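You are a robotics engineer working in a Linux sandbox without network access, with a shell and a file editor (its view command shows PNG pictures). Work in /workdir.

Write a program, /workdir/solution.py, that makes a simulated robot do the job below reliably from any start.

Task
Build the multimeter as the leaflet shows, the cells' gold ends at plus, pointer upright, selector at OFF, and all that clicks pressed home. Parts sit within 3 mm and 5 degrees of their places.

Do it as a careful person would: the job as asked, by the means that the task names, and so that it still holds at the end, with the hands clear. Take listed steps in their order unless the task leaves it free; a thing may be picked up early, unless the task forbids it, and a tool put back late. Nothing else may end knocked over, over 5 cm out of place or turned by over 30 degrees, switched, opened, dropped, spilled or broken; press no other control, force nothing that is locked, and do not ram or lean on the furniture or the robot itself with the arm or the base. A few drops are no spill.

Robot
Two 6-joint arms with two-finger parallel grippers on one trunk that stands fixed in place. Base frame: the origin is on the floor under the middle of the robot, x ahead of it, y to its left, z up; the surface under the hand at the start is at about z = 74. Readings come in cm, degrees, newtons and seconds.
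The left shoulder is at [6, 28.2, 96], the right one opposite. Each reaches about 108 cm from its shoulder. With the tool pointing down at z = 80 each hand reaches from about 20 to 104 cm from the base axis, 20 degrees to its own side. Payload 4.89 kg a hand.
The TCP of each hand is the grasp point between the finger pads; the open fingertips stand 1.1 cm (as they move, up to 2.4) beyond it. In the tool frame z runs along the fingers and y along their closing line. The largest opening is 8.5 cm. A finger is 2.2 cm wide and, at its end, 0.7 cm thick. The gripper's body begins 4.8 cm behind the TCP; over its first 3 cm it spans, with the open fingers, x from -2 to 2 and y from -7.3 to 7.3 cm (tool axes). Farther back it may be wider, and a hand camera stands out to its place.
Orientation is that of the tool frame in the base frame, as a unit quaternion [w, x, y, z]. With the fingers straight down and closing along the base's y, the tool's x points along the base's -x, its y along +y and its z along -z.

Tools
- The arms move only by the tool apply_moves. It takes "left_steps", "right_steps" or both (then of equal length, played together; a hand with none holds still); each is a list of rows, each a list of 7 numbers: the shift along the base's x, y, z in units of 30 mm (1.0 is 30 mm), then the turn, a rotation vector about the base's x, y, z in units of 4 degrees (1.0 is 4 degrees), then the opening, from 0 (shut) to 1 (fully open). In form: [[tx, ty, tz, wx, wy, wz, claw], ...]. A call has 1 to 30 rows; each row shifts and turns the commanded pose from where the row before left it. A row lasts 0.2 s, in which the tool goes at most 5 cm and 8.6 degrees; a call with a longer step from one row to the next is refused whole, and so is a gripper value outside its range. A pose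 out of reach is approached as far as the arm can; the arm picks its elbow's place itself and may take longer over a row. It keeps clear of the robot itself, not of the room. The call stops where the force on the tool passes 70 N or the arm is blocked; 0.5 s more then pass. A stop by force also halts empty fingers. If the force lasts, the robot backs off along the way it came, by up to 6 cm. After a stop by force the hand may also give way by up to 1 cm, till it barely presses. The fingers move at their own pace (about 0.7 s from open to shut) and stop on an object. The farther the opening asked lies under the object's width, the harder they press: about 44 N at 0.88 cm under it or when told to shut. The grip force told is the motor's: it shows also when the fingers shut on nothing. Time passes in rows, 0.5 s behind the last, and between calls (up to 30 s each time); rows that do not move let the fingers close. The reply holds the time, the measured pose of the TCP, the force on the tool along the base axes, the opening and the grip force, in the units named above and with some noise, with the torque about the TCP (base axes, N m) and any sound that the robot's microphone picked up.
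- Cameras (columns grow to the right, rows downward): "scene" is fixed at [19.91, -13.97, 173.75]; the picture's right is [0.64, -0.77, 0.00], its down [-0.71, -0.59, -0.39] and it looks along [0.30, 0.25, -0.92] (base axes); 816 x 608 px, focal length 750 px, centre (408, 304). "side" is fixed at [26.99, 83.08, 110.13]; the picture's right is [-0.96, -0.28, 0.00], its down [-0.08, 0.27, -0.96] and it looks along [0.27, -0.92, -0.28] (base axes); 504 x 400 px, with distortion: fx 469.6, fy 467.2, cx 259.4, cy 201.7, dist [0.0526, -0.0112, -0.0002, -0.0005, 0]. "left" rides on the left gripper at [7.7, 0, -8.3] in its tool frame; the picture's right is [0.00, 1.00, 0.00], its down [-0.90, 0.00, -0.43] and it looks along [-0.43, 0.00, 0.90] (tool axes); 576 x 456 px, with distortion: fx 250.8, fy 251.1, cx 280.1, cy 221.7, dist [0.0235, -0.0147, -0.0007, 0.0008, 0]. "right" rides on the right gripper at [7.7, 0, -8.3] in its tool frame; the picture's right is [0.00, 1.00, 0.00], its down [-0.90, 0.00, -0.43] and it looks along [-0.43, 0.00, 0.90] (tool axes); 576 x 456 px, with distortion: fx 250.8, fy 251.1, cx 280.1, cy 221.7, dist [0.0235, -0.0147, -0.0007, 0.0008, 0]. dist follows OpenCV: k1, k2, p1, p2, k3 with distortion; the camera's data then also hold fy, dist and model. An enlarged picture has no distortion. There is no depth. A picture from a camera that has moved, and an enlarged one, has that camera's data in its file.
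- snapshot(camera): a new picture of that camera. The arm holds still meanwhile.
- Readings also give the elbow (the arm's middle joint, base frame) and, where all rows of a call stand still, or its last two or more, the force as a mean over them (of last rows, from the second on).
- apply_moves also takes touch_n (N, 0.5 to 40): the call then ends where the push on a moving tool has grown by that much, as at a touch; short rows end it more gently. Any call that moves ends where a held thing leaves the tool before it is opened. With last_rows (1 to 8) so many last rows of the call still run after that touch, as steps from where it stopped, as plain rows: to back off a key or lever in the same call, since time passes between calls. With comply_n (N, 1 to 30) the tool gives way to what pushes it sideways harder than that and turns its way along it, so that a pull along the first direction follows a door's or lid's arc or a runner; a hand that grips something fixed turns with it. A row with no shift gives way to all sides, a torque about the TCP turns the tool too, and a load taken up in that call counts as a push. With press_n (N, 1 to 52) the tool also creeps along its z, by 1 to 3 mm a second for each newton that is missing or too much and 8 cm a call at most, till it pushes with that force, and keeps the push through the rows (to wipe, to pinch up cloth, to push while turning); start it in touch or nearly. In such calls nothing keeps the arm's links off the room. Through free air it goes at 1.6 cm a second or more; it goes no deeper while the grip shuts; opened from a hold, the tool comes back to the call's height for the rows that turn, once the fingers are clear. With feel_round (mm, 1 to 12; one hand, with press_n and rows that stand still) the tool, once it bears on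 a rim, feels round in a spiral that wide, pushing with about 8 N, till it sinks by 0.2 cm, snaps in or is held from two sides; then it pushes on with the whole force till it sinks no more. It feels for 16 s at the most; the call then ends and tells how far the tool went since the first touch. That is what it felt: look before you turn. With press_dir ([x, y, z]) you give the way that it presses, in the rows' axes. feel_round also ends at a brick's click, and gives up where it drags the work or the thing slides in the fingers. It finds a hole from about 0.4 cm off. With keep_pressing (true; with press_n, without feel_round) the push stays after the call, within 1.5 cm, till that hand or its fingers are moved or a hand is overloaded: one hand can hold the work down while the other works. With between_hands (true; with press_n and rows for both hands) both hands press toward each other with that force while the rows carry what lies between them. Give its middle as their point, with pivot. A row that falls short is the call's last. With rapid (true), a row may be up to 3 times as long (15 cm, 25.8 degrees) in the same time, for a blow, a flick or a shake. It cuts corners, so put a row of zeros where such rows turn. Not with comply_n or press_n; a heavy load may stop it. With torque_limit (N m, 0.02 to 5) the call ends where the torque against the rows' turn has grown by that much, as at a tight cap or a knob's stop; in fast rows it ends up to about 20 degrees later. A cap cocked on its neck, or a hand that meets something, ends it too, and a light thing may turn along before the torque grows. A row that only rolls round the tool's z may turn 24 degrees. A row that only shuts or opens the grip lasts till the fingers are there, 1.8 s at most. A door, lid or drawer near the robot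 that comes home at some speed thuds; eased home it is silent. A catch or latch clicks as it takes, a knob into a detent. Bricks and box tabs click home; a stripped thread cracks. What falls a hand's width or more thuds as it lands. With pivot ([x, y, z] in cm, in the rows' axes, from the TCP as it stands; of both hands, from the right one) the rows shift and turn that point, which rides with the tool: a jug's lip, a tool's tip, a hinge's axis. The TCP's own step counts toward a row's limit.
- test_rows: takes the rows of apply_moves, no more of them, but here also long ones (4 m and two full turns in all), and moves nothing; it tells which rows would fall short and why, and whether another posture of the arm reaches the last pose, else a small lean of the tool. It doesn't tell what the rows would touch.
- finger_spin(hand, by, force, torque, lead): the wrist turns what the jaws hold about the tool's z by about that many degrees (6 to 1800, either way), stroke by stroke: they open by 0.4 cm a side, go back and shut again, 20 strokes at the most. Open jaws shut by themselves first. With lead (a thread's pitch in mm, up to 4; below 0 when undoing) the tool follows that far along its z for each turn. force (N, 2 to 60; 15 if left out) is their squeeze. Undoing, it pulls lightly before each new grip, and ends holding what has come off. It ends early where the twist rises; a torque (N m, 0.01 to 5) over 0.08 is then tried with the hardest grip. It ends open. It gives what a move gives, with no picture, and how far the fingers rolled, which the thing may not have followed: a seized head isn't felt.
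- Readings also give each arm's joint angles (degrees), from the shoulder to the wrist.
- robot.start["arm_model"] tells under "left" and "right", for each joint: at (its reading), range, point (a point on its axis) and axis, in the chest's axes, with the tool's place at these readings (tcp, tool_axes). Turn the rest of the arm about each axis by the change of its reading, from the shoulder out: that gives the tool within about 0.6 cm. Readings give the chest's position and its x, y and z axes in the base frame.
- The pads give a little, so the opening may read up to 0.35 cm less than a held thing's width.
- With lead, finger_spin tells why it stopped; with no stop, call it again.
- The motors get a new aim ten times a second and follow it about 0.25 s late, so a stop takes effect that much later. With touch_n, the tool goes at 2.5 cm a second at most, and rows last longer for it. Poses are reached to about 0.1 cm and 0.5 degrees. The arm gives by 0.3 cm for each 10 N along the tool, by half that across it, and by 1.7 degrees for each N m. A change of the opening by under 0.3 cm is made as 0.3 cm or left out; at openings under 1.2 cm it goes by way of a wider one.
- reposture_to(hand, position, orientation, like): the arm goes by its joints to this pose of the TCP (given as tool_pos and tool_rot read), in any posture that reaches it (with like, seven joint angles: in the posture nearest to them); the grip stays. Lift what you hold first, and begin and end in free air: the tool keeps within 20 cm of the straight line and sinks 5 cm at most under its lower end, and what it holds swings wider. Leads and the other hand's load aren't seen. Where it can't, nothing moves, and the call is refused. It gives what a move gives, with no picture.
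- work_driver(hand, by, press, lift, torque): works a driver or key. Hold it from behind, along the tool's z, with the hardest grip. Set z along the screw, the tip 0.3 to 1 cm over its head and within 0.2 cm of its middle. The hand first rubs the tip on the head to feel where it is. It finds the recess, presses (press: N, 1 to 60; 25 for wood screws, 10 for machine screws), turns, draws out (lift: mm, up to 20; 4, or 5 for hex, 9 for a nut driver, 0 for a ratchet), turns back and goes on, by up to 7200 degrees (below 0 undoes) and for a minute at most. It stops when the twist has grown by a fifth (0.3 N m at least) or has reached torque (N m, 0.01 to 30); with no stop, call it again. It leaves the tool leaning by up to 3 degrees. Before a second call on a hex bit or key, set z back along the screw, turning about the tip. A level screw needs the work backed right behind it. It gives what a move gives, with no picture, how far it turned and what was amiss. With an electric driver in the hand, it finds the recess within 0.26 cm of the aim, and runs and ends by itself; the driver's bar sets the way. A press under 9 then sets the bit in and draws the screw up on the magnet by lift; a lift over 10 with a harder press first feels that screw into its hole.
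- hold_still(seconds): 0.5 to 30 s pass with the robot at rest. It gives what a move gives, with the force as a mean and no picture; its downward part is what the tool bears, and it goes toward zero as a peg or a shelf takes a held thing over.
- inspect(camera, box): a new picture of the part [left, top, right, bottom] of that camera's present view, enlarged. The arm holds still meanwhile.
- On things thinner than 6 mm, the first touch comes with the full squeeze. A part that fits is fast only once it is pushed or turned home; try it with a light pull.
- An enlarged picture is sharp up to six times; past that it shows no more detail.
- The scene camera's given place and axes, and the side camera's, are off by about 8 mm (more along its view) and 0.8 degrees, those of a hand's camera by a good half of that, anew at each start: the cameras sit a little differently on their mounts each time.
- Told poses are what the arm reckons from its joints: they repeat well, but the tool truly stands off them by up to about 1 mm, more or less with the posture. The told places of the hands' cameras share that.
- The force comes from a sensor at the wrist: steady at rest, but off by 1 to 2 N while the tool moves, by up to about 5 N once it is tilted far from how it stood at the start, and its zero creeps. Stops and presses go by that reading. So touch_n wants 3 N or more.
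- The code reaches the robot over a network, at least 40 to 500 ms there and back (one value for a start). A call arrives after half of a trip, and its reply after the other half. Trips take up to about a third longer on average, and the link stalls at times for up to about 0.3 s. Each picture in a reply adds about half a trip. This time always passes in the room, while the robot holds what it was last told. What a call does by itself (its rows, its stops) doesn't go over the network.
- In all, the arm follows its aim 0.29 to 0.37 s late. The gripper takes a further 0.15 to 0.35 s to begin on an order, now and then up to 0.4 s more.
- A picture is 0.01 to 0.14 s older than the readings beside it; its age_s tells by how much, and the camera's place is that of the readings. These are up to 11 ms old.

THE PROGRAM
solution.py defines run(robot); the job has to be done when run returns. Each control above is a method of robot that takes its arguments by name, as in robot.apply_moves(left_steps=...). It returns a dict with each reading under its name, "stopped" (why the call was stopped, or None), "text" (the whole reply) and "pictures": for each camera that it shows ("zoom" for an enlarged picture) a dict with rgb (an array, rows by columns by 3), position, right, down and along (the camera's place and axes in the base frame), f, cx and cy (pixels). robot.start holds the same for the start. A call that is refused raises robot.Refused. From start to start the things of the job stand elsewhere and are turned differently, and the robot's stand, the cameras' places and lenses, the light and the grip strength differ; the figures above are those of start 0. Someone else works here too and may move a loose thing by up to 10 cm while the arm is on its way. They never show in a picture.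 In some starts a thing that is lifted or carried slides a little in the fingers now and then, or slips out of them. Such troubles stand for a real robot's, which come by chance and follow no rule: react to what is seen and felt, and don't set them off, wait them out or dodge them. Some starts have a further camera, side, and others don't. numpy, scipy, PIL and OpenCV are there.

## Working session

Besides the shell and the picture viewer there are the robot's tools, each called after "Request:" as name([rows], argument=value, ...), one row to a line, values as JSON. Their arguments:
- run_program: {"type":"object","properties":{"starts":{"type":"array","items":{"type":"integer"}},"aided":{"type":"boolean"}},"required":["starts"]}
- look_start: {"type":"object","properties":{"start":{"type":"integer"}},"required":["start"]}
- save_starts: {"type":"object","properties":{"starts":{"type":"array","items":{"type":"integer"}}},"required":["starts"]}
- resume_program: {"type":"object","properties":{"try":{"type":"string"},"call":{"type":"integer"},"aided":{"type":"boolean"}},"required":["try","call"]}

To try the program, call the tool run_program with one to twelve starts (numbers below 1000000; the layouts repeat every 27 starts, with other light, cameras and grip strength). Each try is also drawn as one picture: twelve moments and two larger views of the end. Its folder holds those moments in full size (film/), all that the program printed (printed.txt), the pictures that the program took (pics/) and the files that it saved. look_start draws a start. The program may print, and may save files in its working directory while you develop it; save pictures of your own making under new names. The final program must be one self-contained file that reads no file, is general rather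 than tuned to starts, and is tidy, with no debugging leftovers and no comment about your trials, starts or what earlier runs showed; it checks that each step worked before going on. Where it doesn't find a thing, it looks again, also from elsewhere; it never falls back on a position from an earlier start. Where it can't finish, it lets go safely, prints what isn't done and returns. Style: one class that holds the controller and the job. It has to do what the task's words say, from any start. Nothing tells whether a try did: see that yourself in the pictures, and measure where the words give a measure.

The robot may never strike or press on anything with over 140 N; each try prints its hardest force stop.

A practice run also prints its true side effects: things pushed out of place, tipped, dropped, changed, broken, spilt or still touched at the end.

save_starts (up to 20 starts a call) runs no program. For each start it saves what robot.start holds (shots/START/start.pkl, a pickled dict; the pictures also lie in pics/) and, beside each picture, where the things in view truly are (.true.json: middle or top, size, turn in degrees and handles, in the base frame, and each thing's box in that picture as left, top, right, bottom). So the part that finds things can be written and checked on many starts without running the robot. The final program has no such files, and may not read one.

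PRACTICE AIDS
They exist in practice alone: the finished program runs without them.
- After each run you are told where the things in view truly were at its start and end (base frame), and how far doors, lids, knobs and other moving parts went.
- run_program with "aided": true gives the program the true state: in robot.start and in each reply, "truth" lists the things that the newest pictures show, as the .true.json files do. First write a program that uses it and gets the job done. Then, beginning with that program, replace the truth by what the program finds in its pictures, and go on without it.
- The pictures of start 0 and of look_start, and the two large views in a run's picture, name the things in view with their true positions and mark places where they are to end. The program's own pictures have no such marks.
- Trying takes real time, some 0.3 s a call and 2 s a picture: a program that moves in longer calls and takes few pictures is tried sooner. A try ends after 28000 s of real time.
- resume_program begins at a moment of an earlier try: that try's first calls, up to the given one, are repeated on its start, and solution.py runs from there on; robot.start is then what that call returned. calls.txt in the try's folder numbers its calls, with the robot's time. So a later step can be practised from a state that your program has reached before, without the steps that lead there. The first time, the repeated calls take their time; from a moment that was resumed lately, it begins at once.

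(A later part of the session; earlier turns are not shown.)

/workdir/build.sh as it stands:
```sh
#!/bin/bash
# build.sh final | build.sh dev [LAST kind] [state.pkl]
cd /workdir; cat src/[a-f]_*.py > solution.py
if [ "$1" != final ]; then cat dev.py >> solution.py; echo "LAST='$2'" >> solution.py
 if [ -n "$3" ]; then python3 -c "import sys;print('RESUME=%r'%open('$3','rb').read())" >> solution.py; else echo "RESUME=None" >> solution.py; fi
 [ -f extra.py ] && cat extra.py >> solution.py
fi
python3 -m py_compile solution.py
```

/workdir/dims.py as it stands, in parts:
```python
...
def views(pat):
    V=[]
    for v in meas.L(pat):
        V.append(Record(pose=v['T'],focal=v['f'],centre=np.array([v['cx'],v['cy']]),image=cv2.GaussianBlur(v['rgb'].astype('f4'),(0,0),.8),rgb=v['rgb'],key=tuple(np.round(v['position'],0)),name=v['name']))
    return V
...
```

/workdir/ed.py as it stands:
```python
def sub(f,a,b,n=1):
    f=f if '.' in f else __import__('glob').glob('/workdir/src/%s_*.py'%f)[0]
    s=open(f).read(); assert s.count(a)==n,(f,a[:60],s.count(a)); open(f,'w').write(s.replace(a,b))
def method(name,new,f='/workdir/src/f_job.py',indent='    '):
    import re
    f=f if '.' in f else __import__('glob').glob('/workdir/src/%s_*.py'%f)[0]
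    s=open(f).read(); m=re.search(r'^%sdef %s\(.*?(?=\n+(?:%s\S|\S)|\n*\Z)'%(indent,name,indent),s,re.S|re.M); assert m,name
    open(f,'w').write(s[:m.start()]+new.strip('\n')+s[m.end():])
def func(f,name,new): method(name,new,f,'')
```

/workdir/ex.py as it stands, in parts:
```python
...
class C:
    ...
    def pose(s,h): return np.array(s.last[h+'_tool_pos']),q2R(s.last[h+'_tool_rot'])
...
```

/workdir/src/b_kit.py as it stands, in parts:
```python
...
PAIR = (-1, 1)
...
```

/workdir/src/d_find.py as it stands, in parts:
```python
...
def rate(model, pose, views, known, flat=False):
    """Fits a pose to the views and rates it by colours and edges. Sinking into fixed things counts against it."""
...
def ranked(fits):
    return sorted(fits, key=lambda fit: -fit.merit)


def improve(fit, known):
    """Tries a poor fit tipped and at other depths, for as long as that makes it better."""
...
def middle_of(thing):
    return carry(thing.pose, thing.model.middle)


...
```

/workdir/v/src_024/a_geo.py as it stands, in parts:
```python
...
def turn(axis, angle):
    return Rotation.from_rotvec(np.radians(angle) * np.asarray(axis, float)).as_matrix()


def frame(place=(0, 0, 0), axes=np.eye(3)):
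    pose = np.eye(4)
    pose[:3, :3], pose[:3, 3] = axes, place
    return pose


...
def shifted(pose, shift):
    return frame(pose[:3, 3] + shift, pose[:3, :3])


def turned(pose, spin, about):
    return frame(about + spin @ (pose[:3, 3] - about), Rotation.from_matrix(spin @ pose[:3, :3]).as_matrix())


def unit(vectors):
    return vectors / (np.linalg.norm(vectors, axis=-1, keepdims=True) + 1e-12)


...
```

```bash
cd /workdir; cat src/d_find.py
```

```text
# ---------------------------------------------------------------- finding things by colour and shape

# Per tone: log brightness, log red/green and log blue/green relative to the mat, then their spreads.
COLOURS = np.array([
    [-0.22, 0.00, 0.00, 0.33, 0.028, 0.036], [-0.45, -0.21, 0.01, 0.38, 0.036, 0.040],
    [-0.40, 0.13, -0.13, 0.42, 0.045, 0.060], [-0.90, 1.00, 0.05, 0.55, 0.260, 0.130],
    [-0.48, -0.62, 0.78, 0.50, 0.200, 0.200], [-0.05, 0.15, -0.90, 0.55, 0.100, 0.330],
    [-0.50, 0.60, -0.45, 0.45, 0.170, 0.150], [-0.27, -0.75, -0.22, 0.45, 0.200, 0.110],
    [0.38, -0.06, 0.14, 0.24, 0.040, 0.055], [0.00, -0.07, 0.14, 0.45, 0.040, 0.055],
    [-0.30, -0.07, 0.15, 0.36, 0.035, 0.050], [-0.40, -0.10, 0.11, 0.33, 0.035, 0.045],
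    [-0.75, -0.11, 0.08, 0.34, 0.035, 0.055], [-1.15, -0.06, 0.13, 0.38, 0.050, 0.090]], 'f4')
LEANING = [turn(Y, a) @ Z for a in (32, 90, 148)]
FACES = [Z, -Z, X, Y, -Y]
# Per kind: the directions in the part that may point up, and after how many degrees of yaw it looks the same.
RESTS = dict(
    case=[(Z, 360)], board=[(Z, 360)], scale=[(Z, 360)], panel=[(Z, 360)], cover=[(Z, 180)], window=[(Z, 180)],
    battery=[(Z, 180), (Y, 180), (X, 180)],
    first_cell=[(turn(Y, a) @ Z, 360) for a in (68, 90, 112)] + [(Z, 1), (-Z, 1)],
    fuse=[(X, 180), (turn(Y, 70) @ Z, 360)],
    movement=[(up, 360) for up in FACES],
    selector=[(Z, 360), (-Z, 180)] + [(turn(axis, a) @ Z, 360) for axis in (X, Y) for a in (-32, 32)] + [(X, 360)],
    rotor=[(Z, 1), (turn(Y, 35) @ Z, 360), (X, 180)],
    trimmer=[(Z, 90)] + [(turn(Y, a) @ Z, 360) for a in (30, 62, 90, 115)],
    pointer=[(Z, 360), (-Z, 360)] + [(turn(axis, a) @ Z, 360) for axis in (X, Y) for a in (-28, 28)]
    + [(turn(Z, a * s) @ Y, 360) for a in (40, 85) for s in PAIR],
    wheel=[(Z, 1), (-Z, 1)] + [(up, 360) for up in LEANING], buzzer=[(Z, 1), (-Z, 1)] + [(up, 360) for up in LEANING],
    red_jack=[(-Z, 1)] + [(turn(Y, a) @ Z, 360) for a in (60, 90, 120)])
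RESTS.update(black_jack=RESTS['red_jack'], second_cell=RESTS['first_cell'])
# Parts are told apart within these groups, the large ones first.
LOOKALIKES = (('case',), ('board',), ('scale',), ('panel', 'cover', 'window'), ('battery',), ('first_cell',),
              ('second_cell',), ('selector', 'movement', 'rotor'), ('trimmer',), ('wheel',),
              ('red_jack', 'pointer'), ('black_jack', 'buzzer'), ('fuse',))
# From afar, these can pass for one another.
CONFUSABLE = (('panel', 'cover', 'window'), ('red_jack', 'black_jack', 'buzzer'))


def colour_features(colours):
    logs = np.log(colours + 4.0)
    return np.stack([logs[..., 1], logs[..., 0] - logs[..., 1], logs[..., 2] - logs[..., 1]], -1)


def mat_colour(view, tint):
    """The features of the lit mat in this view, given the mat's tint in this camera."""
    features = colour_features(view.image[::4, ::4].reshape(-1, 3))
    for tone, gain in ((MAT, 0), (TABLE, 0.25)):
        alike = np.linalg.norm(features[:, 1:] - tint - COLOURS[tone, 1:3], axis=1) < 0.05
        if alike.mean() > 0.03:
            return np.r_[np.percentile(features[alike, 0], 70) + gain, tint]
    return np.r_[np.percentile(features[:, 0], 90), tint]


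def evidence(view, spots):
    """For each spot how well its colour suits each tone (-1 to 1), and how unlike the bench it is (0 to 1).
    Light and shade turn one grey into another, so these don't compete among themselves."""
    features = colour_features(sample(view.image, spots)) - view.white.astype('f4')
    noise = 1 + 0.5 * np.clip(-features[..., :1] - 0.5, 0, 1.5) * np.array([0, 1, 1], 'f4')
    distance = np.linalg.norm((features[..., None, :] - COLOURS[:, :3]) / COLOURS[:, 3:] / noise[..., None, :], axis=-1)
    ground, vivid, grey = (part.min(-1, keepdims=True) for part in np.split(distance, (RED, WHITE), -1))
    rival = np.where(np.arange(len(COLOURS)) < WHITE, np.minimum(vivid, grey), vivid) + 1.2
    suits = (np.minimum(np.minimum(ground, 3.8), rival) - distance) / 1.2
    return np.clip(suits, -1, 1), np.clip((ground[..., 0] - 2) / 1.5, 0, 1)


def level_grid(pose, xs, ys, z):
    return carry(pose, np.stack([*np.meshgrid(xs, ys), np.full((len(ys), len(xs)), z)], -1))


def first_hits(solids, eye, rays):
    """The distance and the tone of what each ray meets first; tone -1 where it meets nothing."""
    flat = rays.reshape(-1, 3)
    aim, sight = unit(unit(flat).mean(0)), solids.centre - eye
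    size = np.degrees(np.arcsin(np.minimum(np.linalg.norm(solids.half, axis=1) / np.linalg.norm(sight, axis=1), 1)))
    solids = chosen(solids, angle_between(sight, aim) - size < angle_between(flat, aim).max())
    if not len(solids.half):
        return np.full(rays.shape[:-1], np.inf), np.full(rays.shape[:-1], -1)
    found = depths(solids, eye, flat)
    distance = found.min(0)
    return distance.reshape(rays.shape[:-1]), np.where(distance < np.inf, solids.tone[found.argmin(0)], -1).reshape(rays.shape[:-1])


def find_mat(views):
    """The bench's pose, from the mat: a redder rectangle on the green table."""
    xs, ys = np.arange(10, 100, 0.5), np.arange(-60, 60, 0.5)
    ground = level_grid(np.eye(4), xs, ys, 74.9)
    total, count = np.zeros(ground.shape[:2] + (3,)), np.zeros(ground.shape[:2] + (1,))
    for view in views:
        spots = pixels(view, ground)
        shown = within(view, spots) & (first_hits(view.hand, view.pose[:3, 3], ground - view.pose[:3, 3])[1] < 0)
        features = colour_features(sample(view.image, spots))
        total += (features - np.median(features[shown], 0)) * shown[..., None]
        count += shown[..., None]
    redness = np.clip(total / np.maximum(count, 1), -0.15, 0.15)[..., 1].astype('f4')
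    local = np.stack(np.meshgrid(*[np.arange(-40, 40.1, 0.5)] * 2), -1)
    best = None
    for yaw in np.arange(-114, -65, 1.5):
        x, y = np.moveaxis(local @ turn(Z, yaw)[:2, :2], -1, 0)
        border = np.maximum(np.abs(x) - 33, np.abs(y + 3) - 16.5)
        merit = cv2.filter2D(redness, -1, (-np.sign(border) * (np.abs(border) < 2.2)).astype('f4'), borderType=cv2.BORDER_CONSTANT)
        if best is None or merit.max() > best[0]:
            best = merit.max(), frame(ground.reshape(-1, 3)[merit.argmax()], turn(Z, yaw))
    return best[1]


def find_border(views, bench, ys, feature):
    """The pose of a straight line on the table, along the mat, behind which a feature of the colours is higher."""
    xs, best = np.arange(-25, 31, 0.5), None
    for yaw, y in itertools.product(np.arange(-8, 8.1, 1), np.arange(*ys, 0.25)):
        line = bench @ frame((0, y, -0.9), turn(Z, yaw))
        points, merit = level_grid(line, xs, (-1.0, -0.3, 0.3), 0), 0
        for view in views:
            spots = pixels(view, points)
            level = feature(np.log(sample(view.image, spots) + 10))
            merit += np.clip(level[2] - level[:2].max(0), 0, 0.5)[within(view, spots).all(0)].sum()
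        if best is None or merit > best[0]:
            best = merit, line
    return best[1]


def mat_tint(views, bench):
    points = level_grid(bench, np.arange(-31, 31, 0.5), np.arange(-18, 12, 0.5), 0).reshape(-1, 1, 3)
    found = np.concatenate([colour_features(sample(v.image, pixels(v, points)))[within(v, pixels(v, points))] for v in views])
    tints = found[found[:, 0] > np.percentile(found[:, 0], 40), 1:]
    tint = np.median(tints, 0)
    for _ in range(3):
        tint = tints[np.linalg.norm(tints - tint, axis=1) < 0.06].mean(0)
    return tint


def colour_maps(view, points, known):
    """Evidence on a grid of points. Where known solids show, only vivid colours that aren't theirs
    count for another thing."""
    eye, spots = view.pose[:3, 3], pixels(view, points)
    suits, strange = evidence(view, spots)
    distance, tone = first_hits(joined([known, view.hand]), eye, points - eye)
    theirs = cv2.dilate((tone[..., None] == np.arange(RED, len(COLOURS))).astype('u1'), np.ones((3, 3), 'u1')) > 0
    taken, explained = theirs.any(-1), np.where(theirs, suits[..., RED:], -1).max(-1, keepdims=True)
    moot = taken[..., None] & (suits > -0.4) & ((suits < explained + 0.5) | (np.arange(len(COLOURS)) > WHITE))
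    return Record(suits=np.where(moot, -0.4, suits), moot=moot, strange=strange * ~taken, taken=taken,
                  shown=within(view, spots), distance=distance, rays=points - eye, eye=eye)


def seen_from_above(views, bench, known, height, step):
    """The views merged on a level grid: how well each point suits each tone, and whether something
    unknown lies there. Thin slivers are left out."""
    points = level_grid(bench, np.arange(-43, 43, step), np.arange(-26, 17, step), height)
    total, weight = np.zeros(points.shape[:2] + (len(COLOURS) + 1,), 'f4'), np.zeros(points.shape[:2], 'f4')
    for view in views:
        rows, columns = np.nonzero(within(view, pixels(view, points)))
        if len(rows):
            part = np.s_[rows.min():rows.max() + 1, columns.min():columns.max() + 1]
            maps = colour_maps(view, points[part], known)
            vivid = maps.taken * np.maximum(maps.suits[..., RED:].max(-1), 0)
            share = maps.shown * unit(maps.rays)[..., 2] ** 12 * view.focal
            total[part] += share[..., None] * np.dstack([np.maximum(maps.suits, 0), np.maximum(maps.strange, vivid)])
            weight[part] += share
    total /= np.maximum(weight, 1e-6)[..., None]
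    strange = cv2.morphologyEx(np.ascontiguousarray(total[..., -1]), cv2.MORPH_OPEN, np.ones((2, 2), 'u1'))
    return Record(points=points, suits=total[..., :-1] * (strange > 0.1)[..., None], strange=strange)


def unexplained(views, bench, known):
    """Posts that stand for whatever the views show besides the known solids."""
    above = seen_from_above(views, bench, known, 0.6, 0.4)
    spots = above.points[::2, ::2][above.strange[::2, ::2] > 0.5]
    return stack([rod(BLACK, 1.0, (z - 1.5, z + 1.5), (x, y)) for x, y, z in [(0, 0, 0), *spots]])


def likely_places(models, views, bench, known, count):
    """The points on and around the mat where most of these parts' colours gather."""
    first = next(iter(models))
    step, shy = (0.2, 0.6) if models[first].radius < 4 else (0.5, 0.4)
    height = dict(board=1.6, scale=1.5, panel=3.4, cover=3.4, window=3.4).get(first, 0.6)
    above, places = seen_from_above(views, bench, known, height, step), []
    for kind, model in models.items():
        suits = 0.6 * above.suits[..., model.bulk.tone] + 0.4 * above.suits[..., np.unique(model.solids.tone)].max(-1)
        inner = 0.8 * np.sqrt(np.prod(np.sort(np.ptp(model.skin, axis=0))[1:]) / np.pi) * (0.6 if kind == 'pointer' else 1)
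        reach = int((model.radius + 1) / step) + 1
        radius = step * np.hypot(*np.mgrid[-reach:reach + 1, -reach:reach + 1])
        core, ring = (radius < inner).astype('f4'), (np.abs(radius - model.radius - 0.6) < 0.4).astype('f4')
        merit = cv2.filter2D(suits, -1, core / core.sum()) - shy * cv2.filter2D(above.strange, -1, ring / ring.sum())
        for _ in range(count):
            row, column = np.unravel_index(merit.argmax(), merit.shape)
            if merit[row, column] > 0.06 and all(np.linalg.norm(above.points[row, column] - p) > 0.6 * model.radius for p in places):
                places.append(above.points[row, column])
            cv2.circle(merit, (int(column), int(row)), int(max(model.radius, 1.5) / step), -1, -1)
    return places


def facing_grid(view, point, half, step):
    """A square grid through the point that faces the camera."""
    line = np.arange(-int(half / step), int(half / step) + 1) * step
    axes = swing(view.pose[:3, 2], unit(point - view.pose[:3, 3])) @ view.pose[:3, :3]
    return level_grid(frame(point, axes), line, line, 0)


def grid_step(model):
    return np.clip(model.radius / 22, 0.07, 0.3)


def surround(tones, step):
    cover = (tones >= 0).astype('u1')
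    near, far = (cv2.dilate(cover, cv2.getStructuringElement(cv2.MORPH_ELLIPSE, (2 * n + 1,) * 2))
                 for n in (1, 2 + int(0.25 / step)))
    return far > near


def colour_match(model, pose, views, known):
    """How well the pictures' colours bear out this pose: 1 at best, below 0 if they speak against it."""
    total = weight = 0
    step, middle = grid_step(model), carry(pose, model.middle)
    for view in views:
        if within(view, pixels(view, middle), -0.5 * view.focal * model.radius / np.linalg.norm(middle - view.pose[:3, 3])):
            maps = colour_maps(view, facing_grid(view, middle, model.radius + 0.5, step), known)
            distance, tones = first_hits(placed(model.solids, pose), maps.eye, maps.rays)
            inside = (tones >= 0) & maps.shown & (distance < maps.distance + 0.02)
            ring = surround(tones, step) & maps.shown
            if inside.sum() > 0.3 * (tones >= 0).sum() and ring.any():
                suits = np.take_along_axis(maps.suits + 0.6 * maps.moot, np.maximum(tones, 0)[..., None], 2)[..., 0]
                share = inside.sum() * view.focal / np.linalg.norm(middle - maps.eye)
                rarity = np.bincount(tones[inside])[tones[inside]] ** -0.4
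                total += share * (np.average(suits[inside], weights=rarity) - 1.5 * maps.strange[ring].mean())
                weight += share
    return total / weight if weight else -1.0


def resting(model, pose, known):
    """The pose lowered or raised till the model lies on the known solids. Walls beside it don't count."""
    skin, middle = carry(pose, model.skin[::1 + len(model.skin) // 1500]), carry(pose, model.middle)
    eye = middle + 900 * Z
    rays = skin + 0.2 * unit((middle - skin) * (1, 1, 0)) - eye
    floors = eye[2] + depths(nearby(known, middle, model.radius + 6), eye, rays) * rays[:, 2]
    lifts = (floors - skin[:, 2])[floors < middle[2] + 0.9]
    return shifted(pose, np.clip(lifts.max(initial=-9), -6, 3) * Z)


def lying_flat(model, pose, known):
    """The pose with the part's nearest face or flank turned down onto what is under it."""
    nearest = pose[:3, np.argmax(np.abs(pose[2, :3]))]
    rolls = model.bulk.round and abs(pose[2, 2]) < 0.7
    spin = swing(pose[:3, 2], unit(pose[:3, 2] * (1, 1, 0))) if rolls else swing(nearest * np.sign(nearest[2]), Z)
    return resting(model, turned(pose, spin, carry(pose, model.middle)), known)


def guesses(model, rests, point, view, known, slack):
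    """Poses near the point that resemble this view: the best three, and then the best of each way to rest."""
    step = grid_step(model)
    margin = int(slack / step) + 1
    points = facing_grid(view, point, model.radius + 0.5 + margin * step, step)
    maps = colour_maps(view, points, known)
    suits, strange = np.where(maps.shown[..., None], maps.suits, 0), maps.strange * maps.shown
    rays, found = maps.rays[margin:-margin, margin:-margin], []
    for number, (up, period) in enumerate(rests):
        for yaw in np.arange(0, period, 6 if model.radius > 4 else 12 if model.radius > 1.6 and up[2] > 0.99 else 18):
            axes = turn(Z, yaw) @ swing(up, Z)
            pose = frame(point - axes @ model.middle, axes)
            tones = first_hits(placed(model.solids, pose), maps.eye, rays)[1]
            merit = -0.7 * cv2.matchTemplate(strange, surround(tones, step).astype('f4'), cv2.TM_CCORR)
            for tone in np.unique(tones[tones >= 0]):
                merit += cv2.matchTemplate(suits[..., tone], (tones == tone).astype('f4'), cv2.TM_CCORR)
            row, column = np.unravel_index(merit.argmax(), merit.shape)
            middle = points[row + len(rays) // 2, column + len(rays) // 2]
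            found.append((-merit.max(), number, shifted(pose, middle - point)))
    poses, tried = [], set()
    for _, number, pose in sorted(found, key=lambda guess: guess[0]):
        if (len(poses) < 3 or number not in tried) and all(turn_between(pose, other) > 25 for other in poses):
            poses.append(pose)
            tried.add(number)
    return poses


def on_ground(model, pose, eye, known):
    """The pose moved along the line of sight till the model lies on the known solids."""
    sight = carry(pose, model.middle) - eye
    for _ in range(2):
        pose = shifted(pose, sight / sight[2] * (resting(model, pose, known)[2, 3] - pose[2, 3]))
    return pose


def rate(model, pose, views, known, flat=False):
    """Fits a pose to the views and rates it by colours and edges. Sinking into fixed things counts against it."""
    large = model.radius > 4
    give = ((0.5, 0.5, 0.02), (0.1, 0.1, 20)) if flat else ((0.5, 0.5, 0.15), (3, 3, 10)) if large else ((0.35, 0.35, 0.2), 20)
    fit = body(model, pose, give)
    rigs = [rig([view], (0.03, 0.03)) for view in views]
    adjust([fit], rigs, (0.5,) * large + (0.3, 0.2) + FINE[:-1], nearby(known, middle_of(fit), model.radius + 6))
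    sunk = -gaps(chosen(known, known.half.min(1) > 2), carry(fit.pose, model.skin[::7])).min()
    fit.merit = (colour_match(model, fit.pose, views, known) + fit.match - max(sunk - 0.2, 0)) / 2
    fit.flat, fit.views = flat, views
    return fit


def ranked(fits):
    return sorted(fits, key=lambda fit: -fit.merit)


def improve(fit, known):
    """Tries a poor fit tipped and at other depths, for as long as that makes it better."""
    while 0 < fit.merit < 0.85:
        middle = middle_of(fit)
        poses = [shifted(fit.pose, depth * unit(middle - fit.views[0].pose[:3, 3])) for depth in (-1, -0.5, 0.5, 1)]
        poses += [turned(fit.pose, turn(axis, 9 * s), middle) for axis in fit.pose[:3, :2].T for s in PAIR]
        other = ranked(rate(fit.model, pose, fit.views, known) for pose in poses)[0]
        if other.merit < fit.merit + 0.02:
            break
        fit = other
    return fit


def settle(fit, known):
    """The fit made again with the part lying flat, unless it plainly leans."""
    flat = rate(fit.model, lying_flat(fit.model, fit.pose, known), fit.views, known, True)
    return flat if flat.merit > fit.merit - 0.1 else fit


def right_way_round(fit, known, expected):
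    """Tries the part turned over and turned round, and keeps the way that shows most of its edges.
    Where the pictures can't tell, it stays the way up that was expected."""
    fits, about = [fit], carry(fit.pose, fit.model.bulk.centre)
    for axis in fit.pose[:3, :3].T[2 * (fit.model.radius > 4):]:
        pose = turned(fit.pose, turn(axis, 180), about)
        fits.append(rate(fit.model, resting(fit.model, pose, known) if fit.flat else pose, fit.views, known, fit.flat))
    best = max(other.merit for other in fits)
    return max(fits, key=lambda other: (other.merit > best - 0.1, other.support + 6 * other.pose[:3, 2] @ expected[:3, 2]))


def recognise(model, rests, point, views, known, slack=0.5, tries=3):
    """Fits of a part near the point, made with the views that show the place best."""
    views = [v for v in views if within(v, pixels(v, point), -60 * (model.radius > 4))]
    if not views:
        return []

    def worth(view):
        maps = colour_maps(view, facing_grid(view, point, model.radius, model.radius / 4), known)
        clear = maps.shown & (maps.distance > 1 - 1.2 / np.linalg.norm(point - maps.eye))
        return clear.mean() ** 3 * unit(point - maps.eye)[2] ** 2 * np.sqrt(view.focal / np.linalg.norm(point - maps.eye))

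    views = sorted(views, key=worth, reverse=True)[:4]
    poses = guesses(model, rests, point, views[0], known, slack + 0.45 * model.radius)[:tries]
    return [rate(model, on_ground(model, pose, views[0].pose[:3, 3], known), views, known) for pose in poses]


def examine(model, rests, pose, views, known, slack):
    """A thorough fit of a part that is supposed to lie within so far of this pose."""
    fits = ranked([rate(model, pose, views, known)] + recognise(model, rests, carry(pose, model.middle), views, known, slack, 12))
    if fits[0].merit < 0.85:
        fits = ranked(improve(fit, known) for fit in fits[:4])
    return right_way_round(settle(fits[0], known), known, pose)


def lettering(case, views):
    """How much white lettering the views show where a case with this pose has its batteries."""
    points, marks = level_grid(case, np.arange(-3.6, 3.6, 0.08), np.arange(-7.6, -3.9, 0.08), 0.4), 0
    for view in views:
        spots = pixels(view, points)
        light = np.log(sample(view.image, spots).min(-1) + 10)[within(view, spots)]
        marks += np.sum(light > np.median(light) + 0.5) if len(light) > 1500 else 0
    return marks


def middle_of(thing):
    return carry(thing.pose, thing.model.middle)


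def overlap(one, other):
    return gaps(placed(one.model.solids, one.pose), carry(other.pose, other.model.skin)).min() < -0.3 or (
        np.linalg.norm(middle_of(one) - middle_of(other)) < 0.5 * min(one.model.radius, other.model.radius))


def tell_apart(models, views, bench, known):
    """Finds parts that resemble each other, giving each the place that suits them all best."""
    places, options = likely_places(models, views, bench, known, len(models) + 3), []
    for kind, model in models.items():
        fits = []
        for point in places:
            if len(models) > 1 or not any(fit.merit > 0.75 for fit in fits):
                fits += ranked(recognise(model, RESTS[kind], point, views, known))[:1]
        options.append([(kind, fit) for fit in fits if fit.merit > 0.33] + [None])
    choices = (dict(filter(None, choice)) for choice in itertools.product(*options))
    choice = next(choice for choice in sorted(choices, key=lambda choice: -sum(fit.merit for fit in choice.values()))
                  if not any(overlap(a, b) for a, b in itertools.combinations(choice.values(), 2)))
    return {kind: right_way_round(settle(fit, known), known, fit.pose) for kind, fit in choice.items()}


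def leads(kind, views, bench, known):
    """Poses at the few places where the views hint at a part, the likeliest first."""
    model, found = SHAPES[kind], []
    for fit in ranked(fit for point in likely_places({kind: model}, views, bench, known, 7)
                      for fit in recognise(model, RESTS[kind], point, views, known)):
        if all(np.linalg.norm(middle_of(fit) - middle_of(other)) > 3 for other in found):
            found.append(fit)
    return [fit.pose for fit in found[:3]]
```

```bash
cd /workdir; export OMP_NUM_THREADS=1; python3 - <<'E'
from ed import *
func('d','improve','''def improve(fit, known):
    """Tries a poor fit tipped, rolled and at other depths, for as long as that makes it better."""
    while 0 < fit.merit < 0.85:
        middle = middle_of(fit)
        poses = [shifted(fit.pose, depth * unit(middle - fit.views[0].pose[:3, 3])) for depth in (-1, -0.5, 0.5, 1)]
        poses += [turned(fit.pose, turn(axis, 9 * s), middle) for axis in fit.pose[:3, :2].T for s in PAIR]
        if abs(fit.pose[2, 2]) < 0.7:
            poses += [fit.pose @ frame(axes=turn(Z, roll)) for roll in (-100, -50, 50, 100)]
        other = ranked(rate(fit.model, pose, fit.views, known) for pose in poses)[0]
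        if other.merit < fit.merit + 0.02:
            break
        fit = other
    return fit
''')
E
cat st.py | head -40; ./build.sh dev; python3 t21.py 024_16:504 024_20:289
```

```text
from lib import *
def load(run,n=None):
    s=int(run.split('start')[1]); fs=sorted(glob.glob('runs/%s/state_*.pkl'%run)); f=[x for x in fs if n is None or int(x[-8:-4])<=n][-1]
    start=pickle.load(open('shots/%d/start.pkl'%(s if s<40 else s%27),'rb'))
    m=MeterBuilder(Record(start=start,Refused=KeyError)); vars(m).update(pickle.load(open(f,'rb')))
    m.brink=brink_of(run)
    m.models['case']=merged([(SHAPES['case'],np.eye(4))]+[(SHAPES[k],m.seated[k] if isinstance(m.seated,dict) else SEATS[k].pose) for k in m.seated]); return m
def unpack(d):
    V=[]
    for v in d['views']:
        v=Record(**v); v.rgb=cv2.imdecode(v.jpg,1)[...,::-1]; v.image=cv2.GaussianBlur(v.rgb.astype('f4'),(0,0),.8); V.append(v)
    return V
def brink_of(run):
    f='v/brink_%s.pkl'%run
    try: return pickle.load(open(f,'rb'))
    except Exception: pass
    d=pickle.load(open(sorted(glob.glob('runs/%s/*survey.pkl'%run))[0],'rb')); b=d.get('brink')
    if b is None: b=find_border(unpack(d),d['bench'],(-26,-20),lambda logs: logs[...,1]-logs[...,0])
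    pickle.dump(b,open(f,'wb')); return b
NAMES={'meter case':'case','block battery':'battery','switch rotor':'rotor','scale plate':'scale','round cell':'cell','battery cover':'cover','range board':'board','meter fuse':'fuse','buzzer':'buzzer','zero trimmer':'trimmer','range panel':'panel','range selector':'selector','zero wheel':'wheel','red jack':'red_jack','black jack':'black_jack'}
def scene(f):
    d=pickle.load(open(f,'rb')); m=MeterBuilder.__new__(MeterBuilder); m.bench,m.leaflet,m.brink,m.parts,m.seated=d['bench'],d['leaflet'],brink_of(f.split('/')[1]),d['parts'],d['seated']
    m.models=dict(SHAPES); m.models['case']=merged([(SHAPES['case'],np.eye(4))]+[(SHAPES[k],p) for k,p in m.seated.items()]); return d,m,unpack(d)
def versus(kind,pose,T):
    T=T['things'] if isinstance(T,dict) else T; c=carry(pose,SHAPES[kind].middle); tt=[t for t in T if NAMES.get(t['name'])==kind or NAMES.get(t['name'])=='cell' and 'cell' in kind]
    if not tt: return None
    t=min(tt,key=lambda t:np.linalg.norm(c-t['centre'])); tilt=angle_between(pose[:3,2],Z); want=90 if 'cell' in kind or kind=='fuse' else t['tilt']
    dt=min(abs(tilt-want),abs(180-tilt-want)) if kind in REVERSIBLE else abs(tilt-want)
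    return np.linalg.norm(c-t['centre']),dt
024_16:0504 pointer m0.75/0.69 t90  truth - chg 0.91/40 7s
024_20:0289 trimmer m0.54/0.63 t90  truth 0.04/0 chg 0.00/0 5s
2 mean t 6.028117895126343
```

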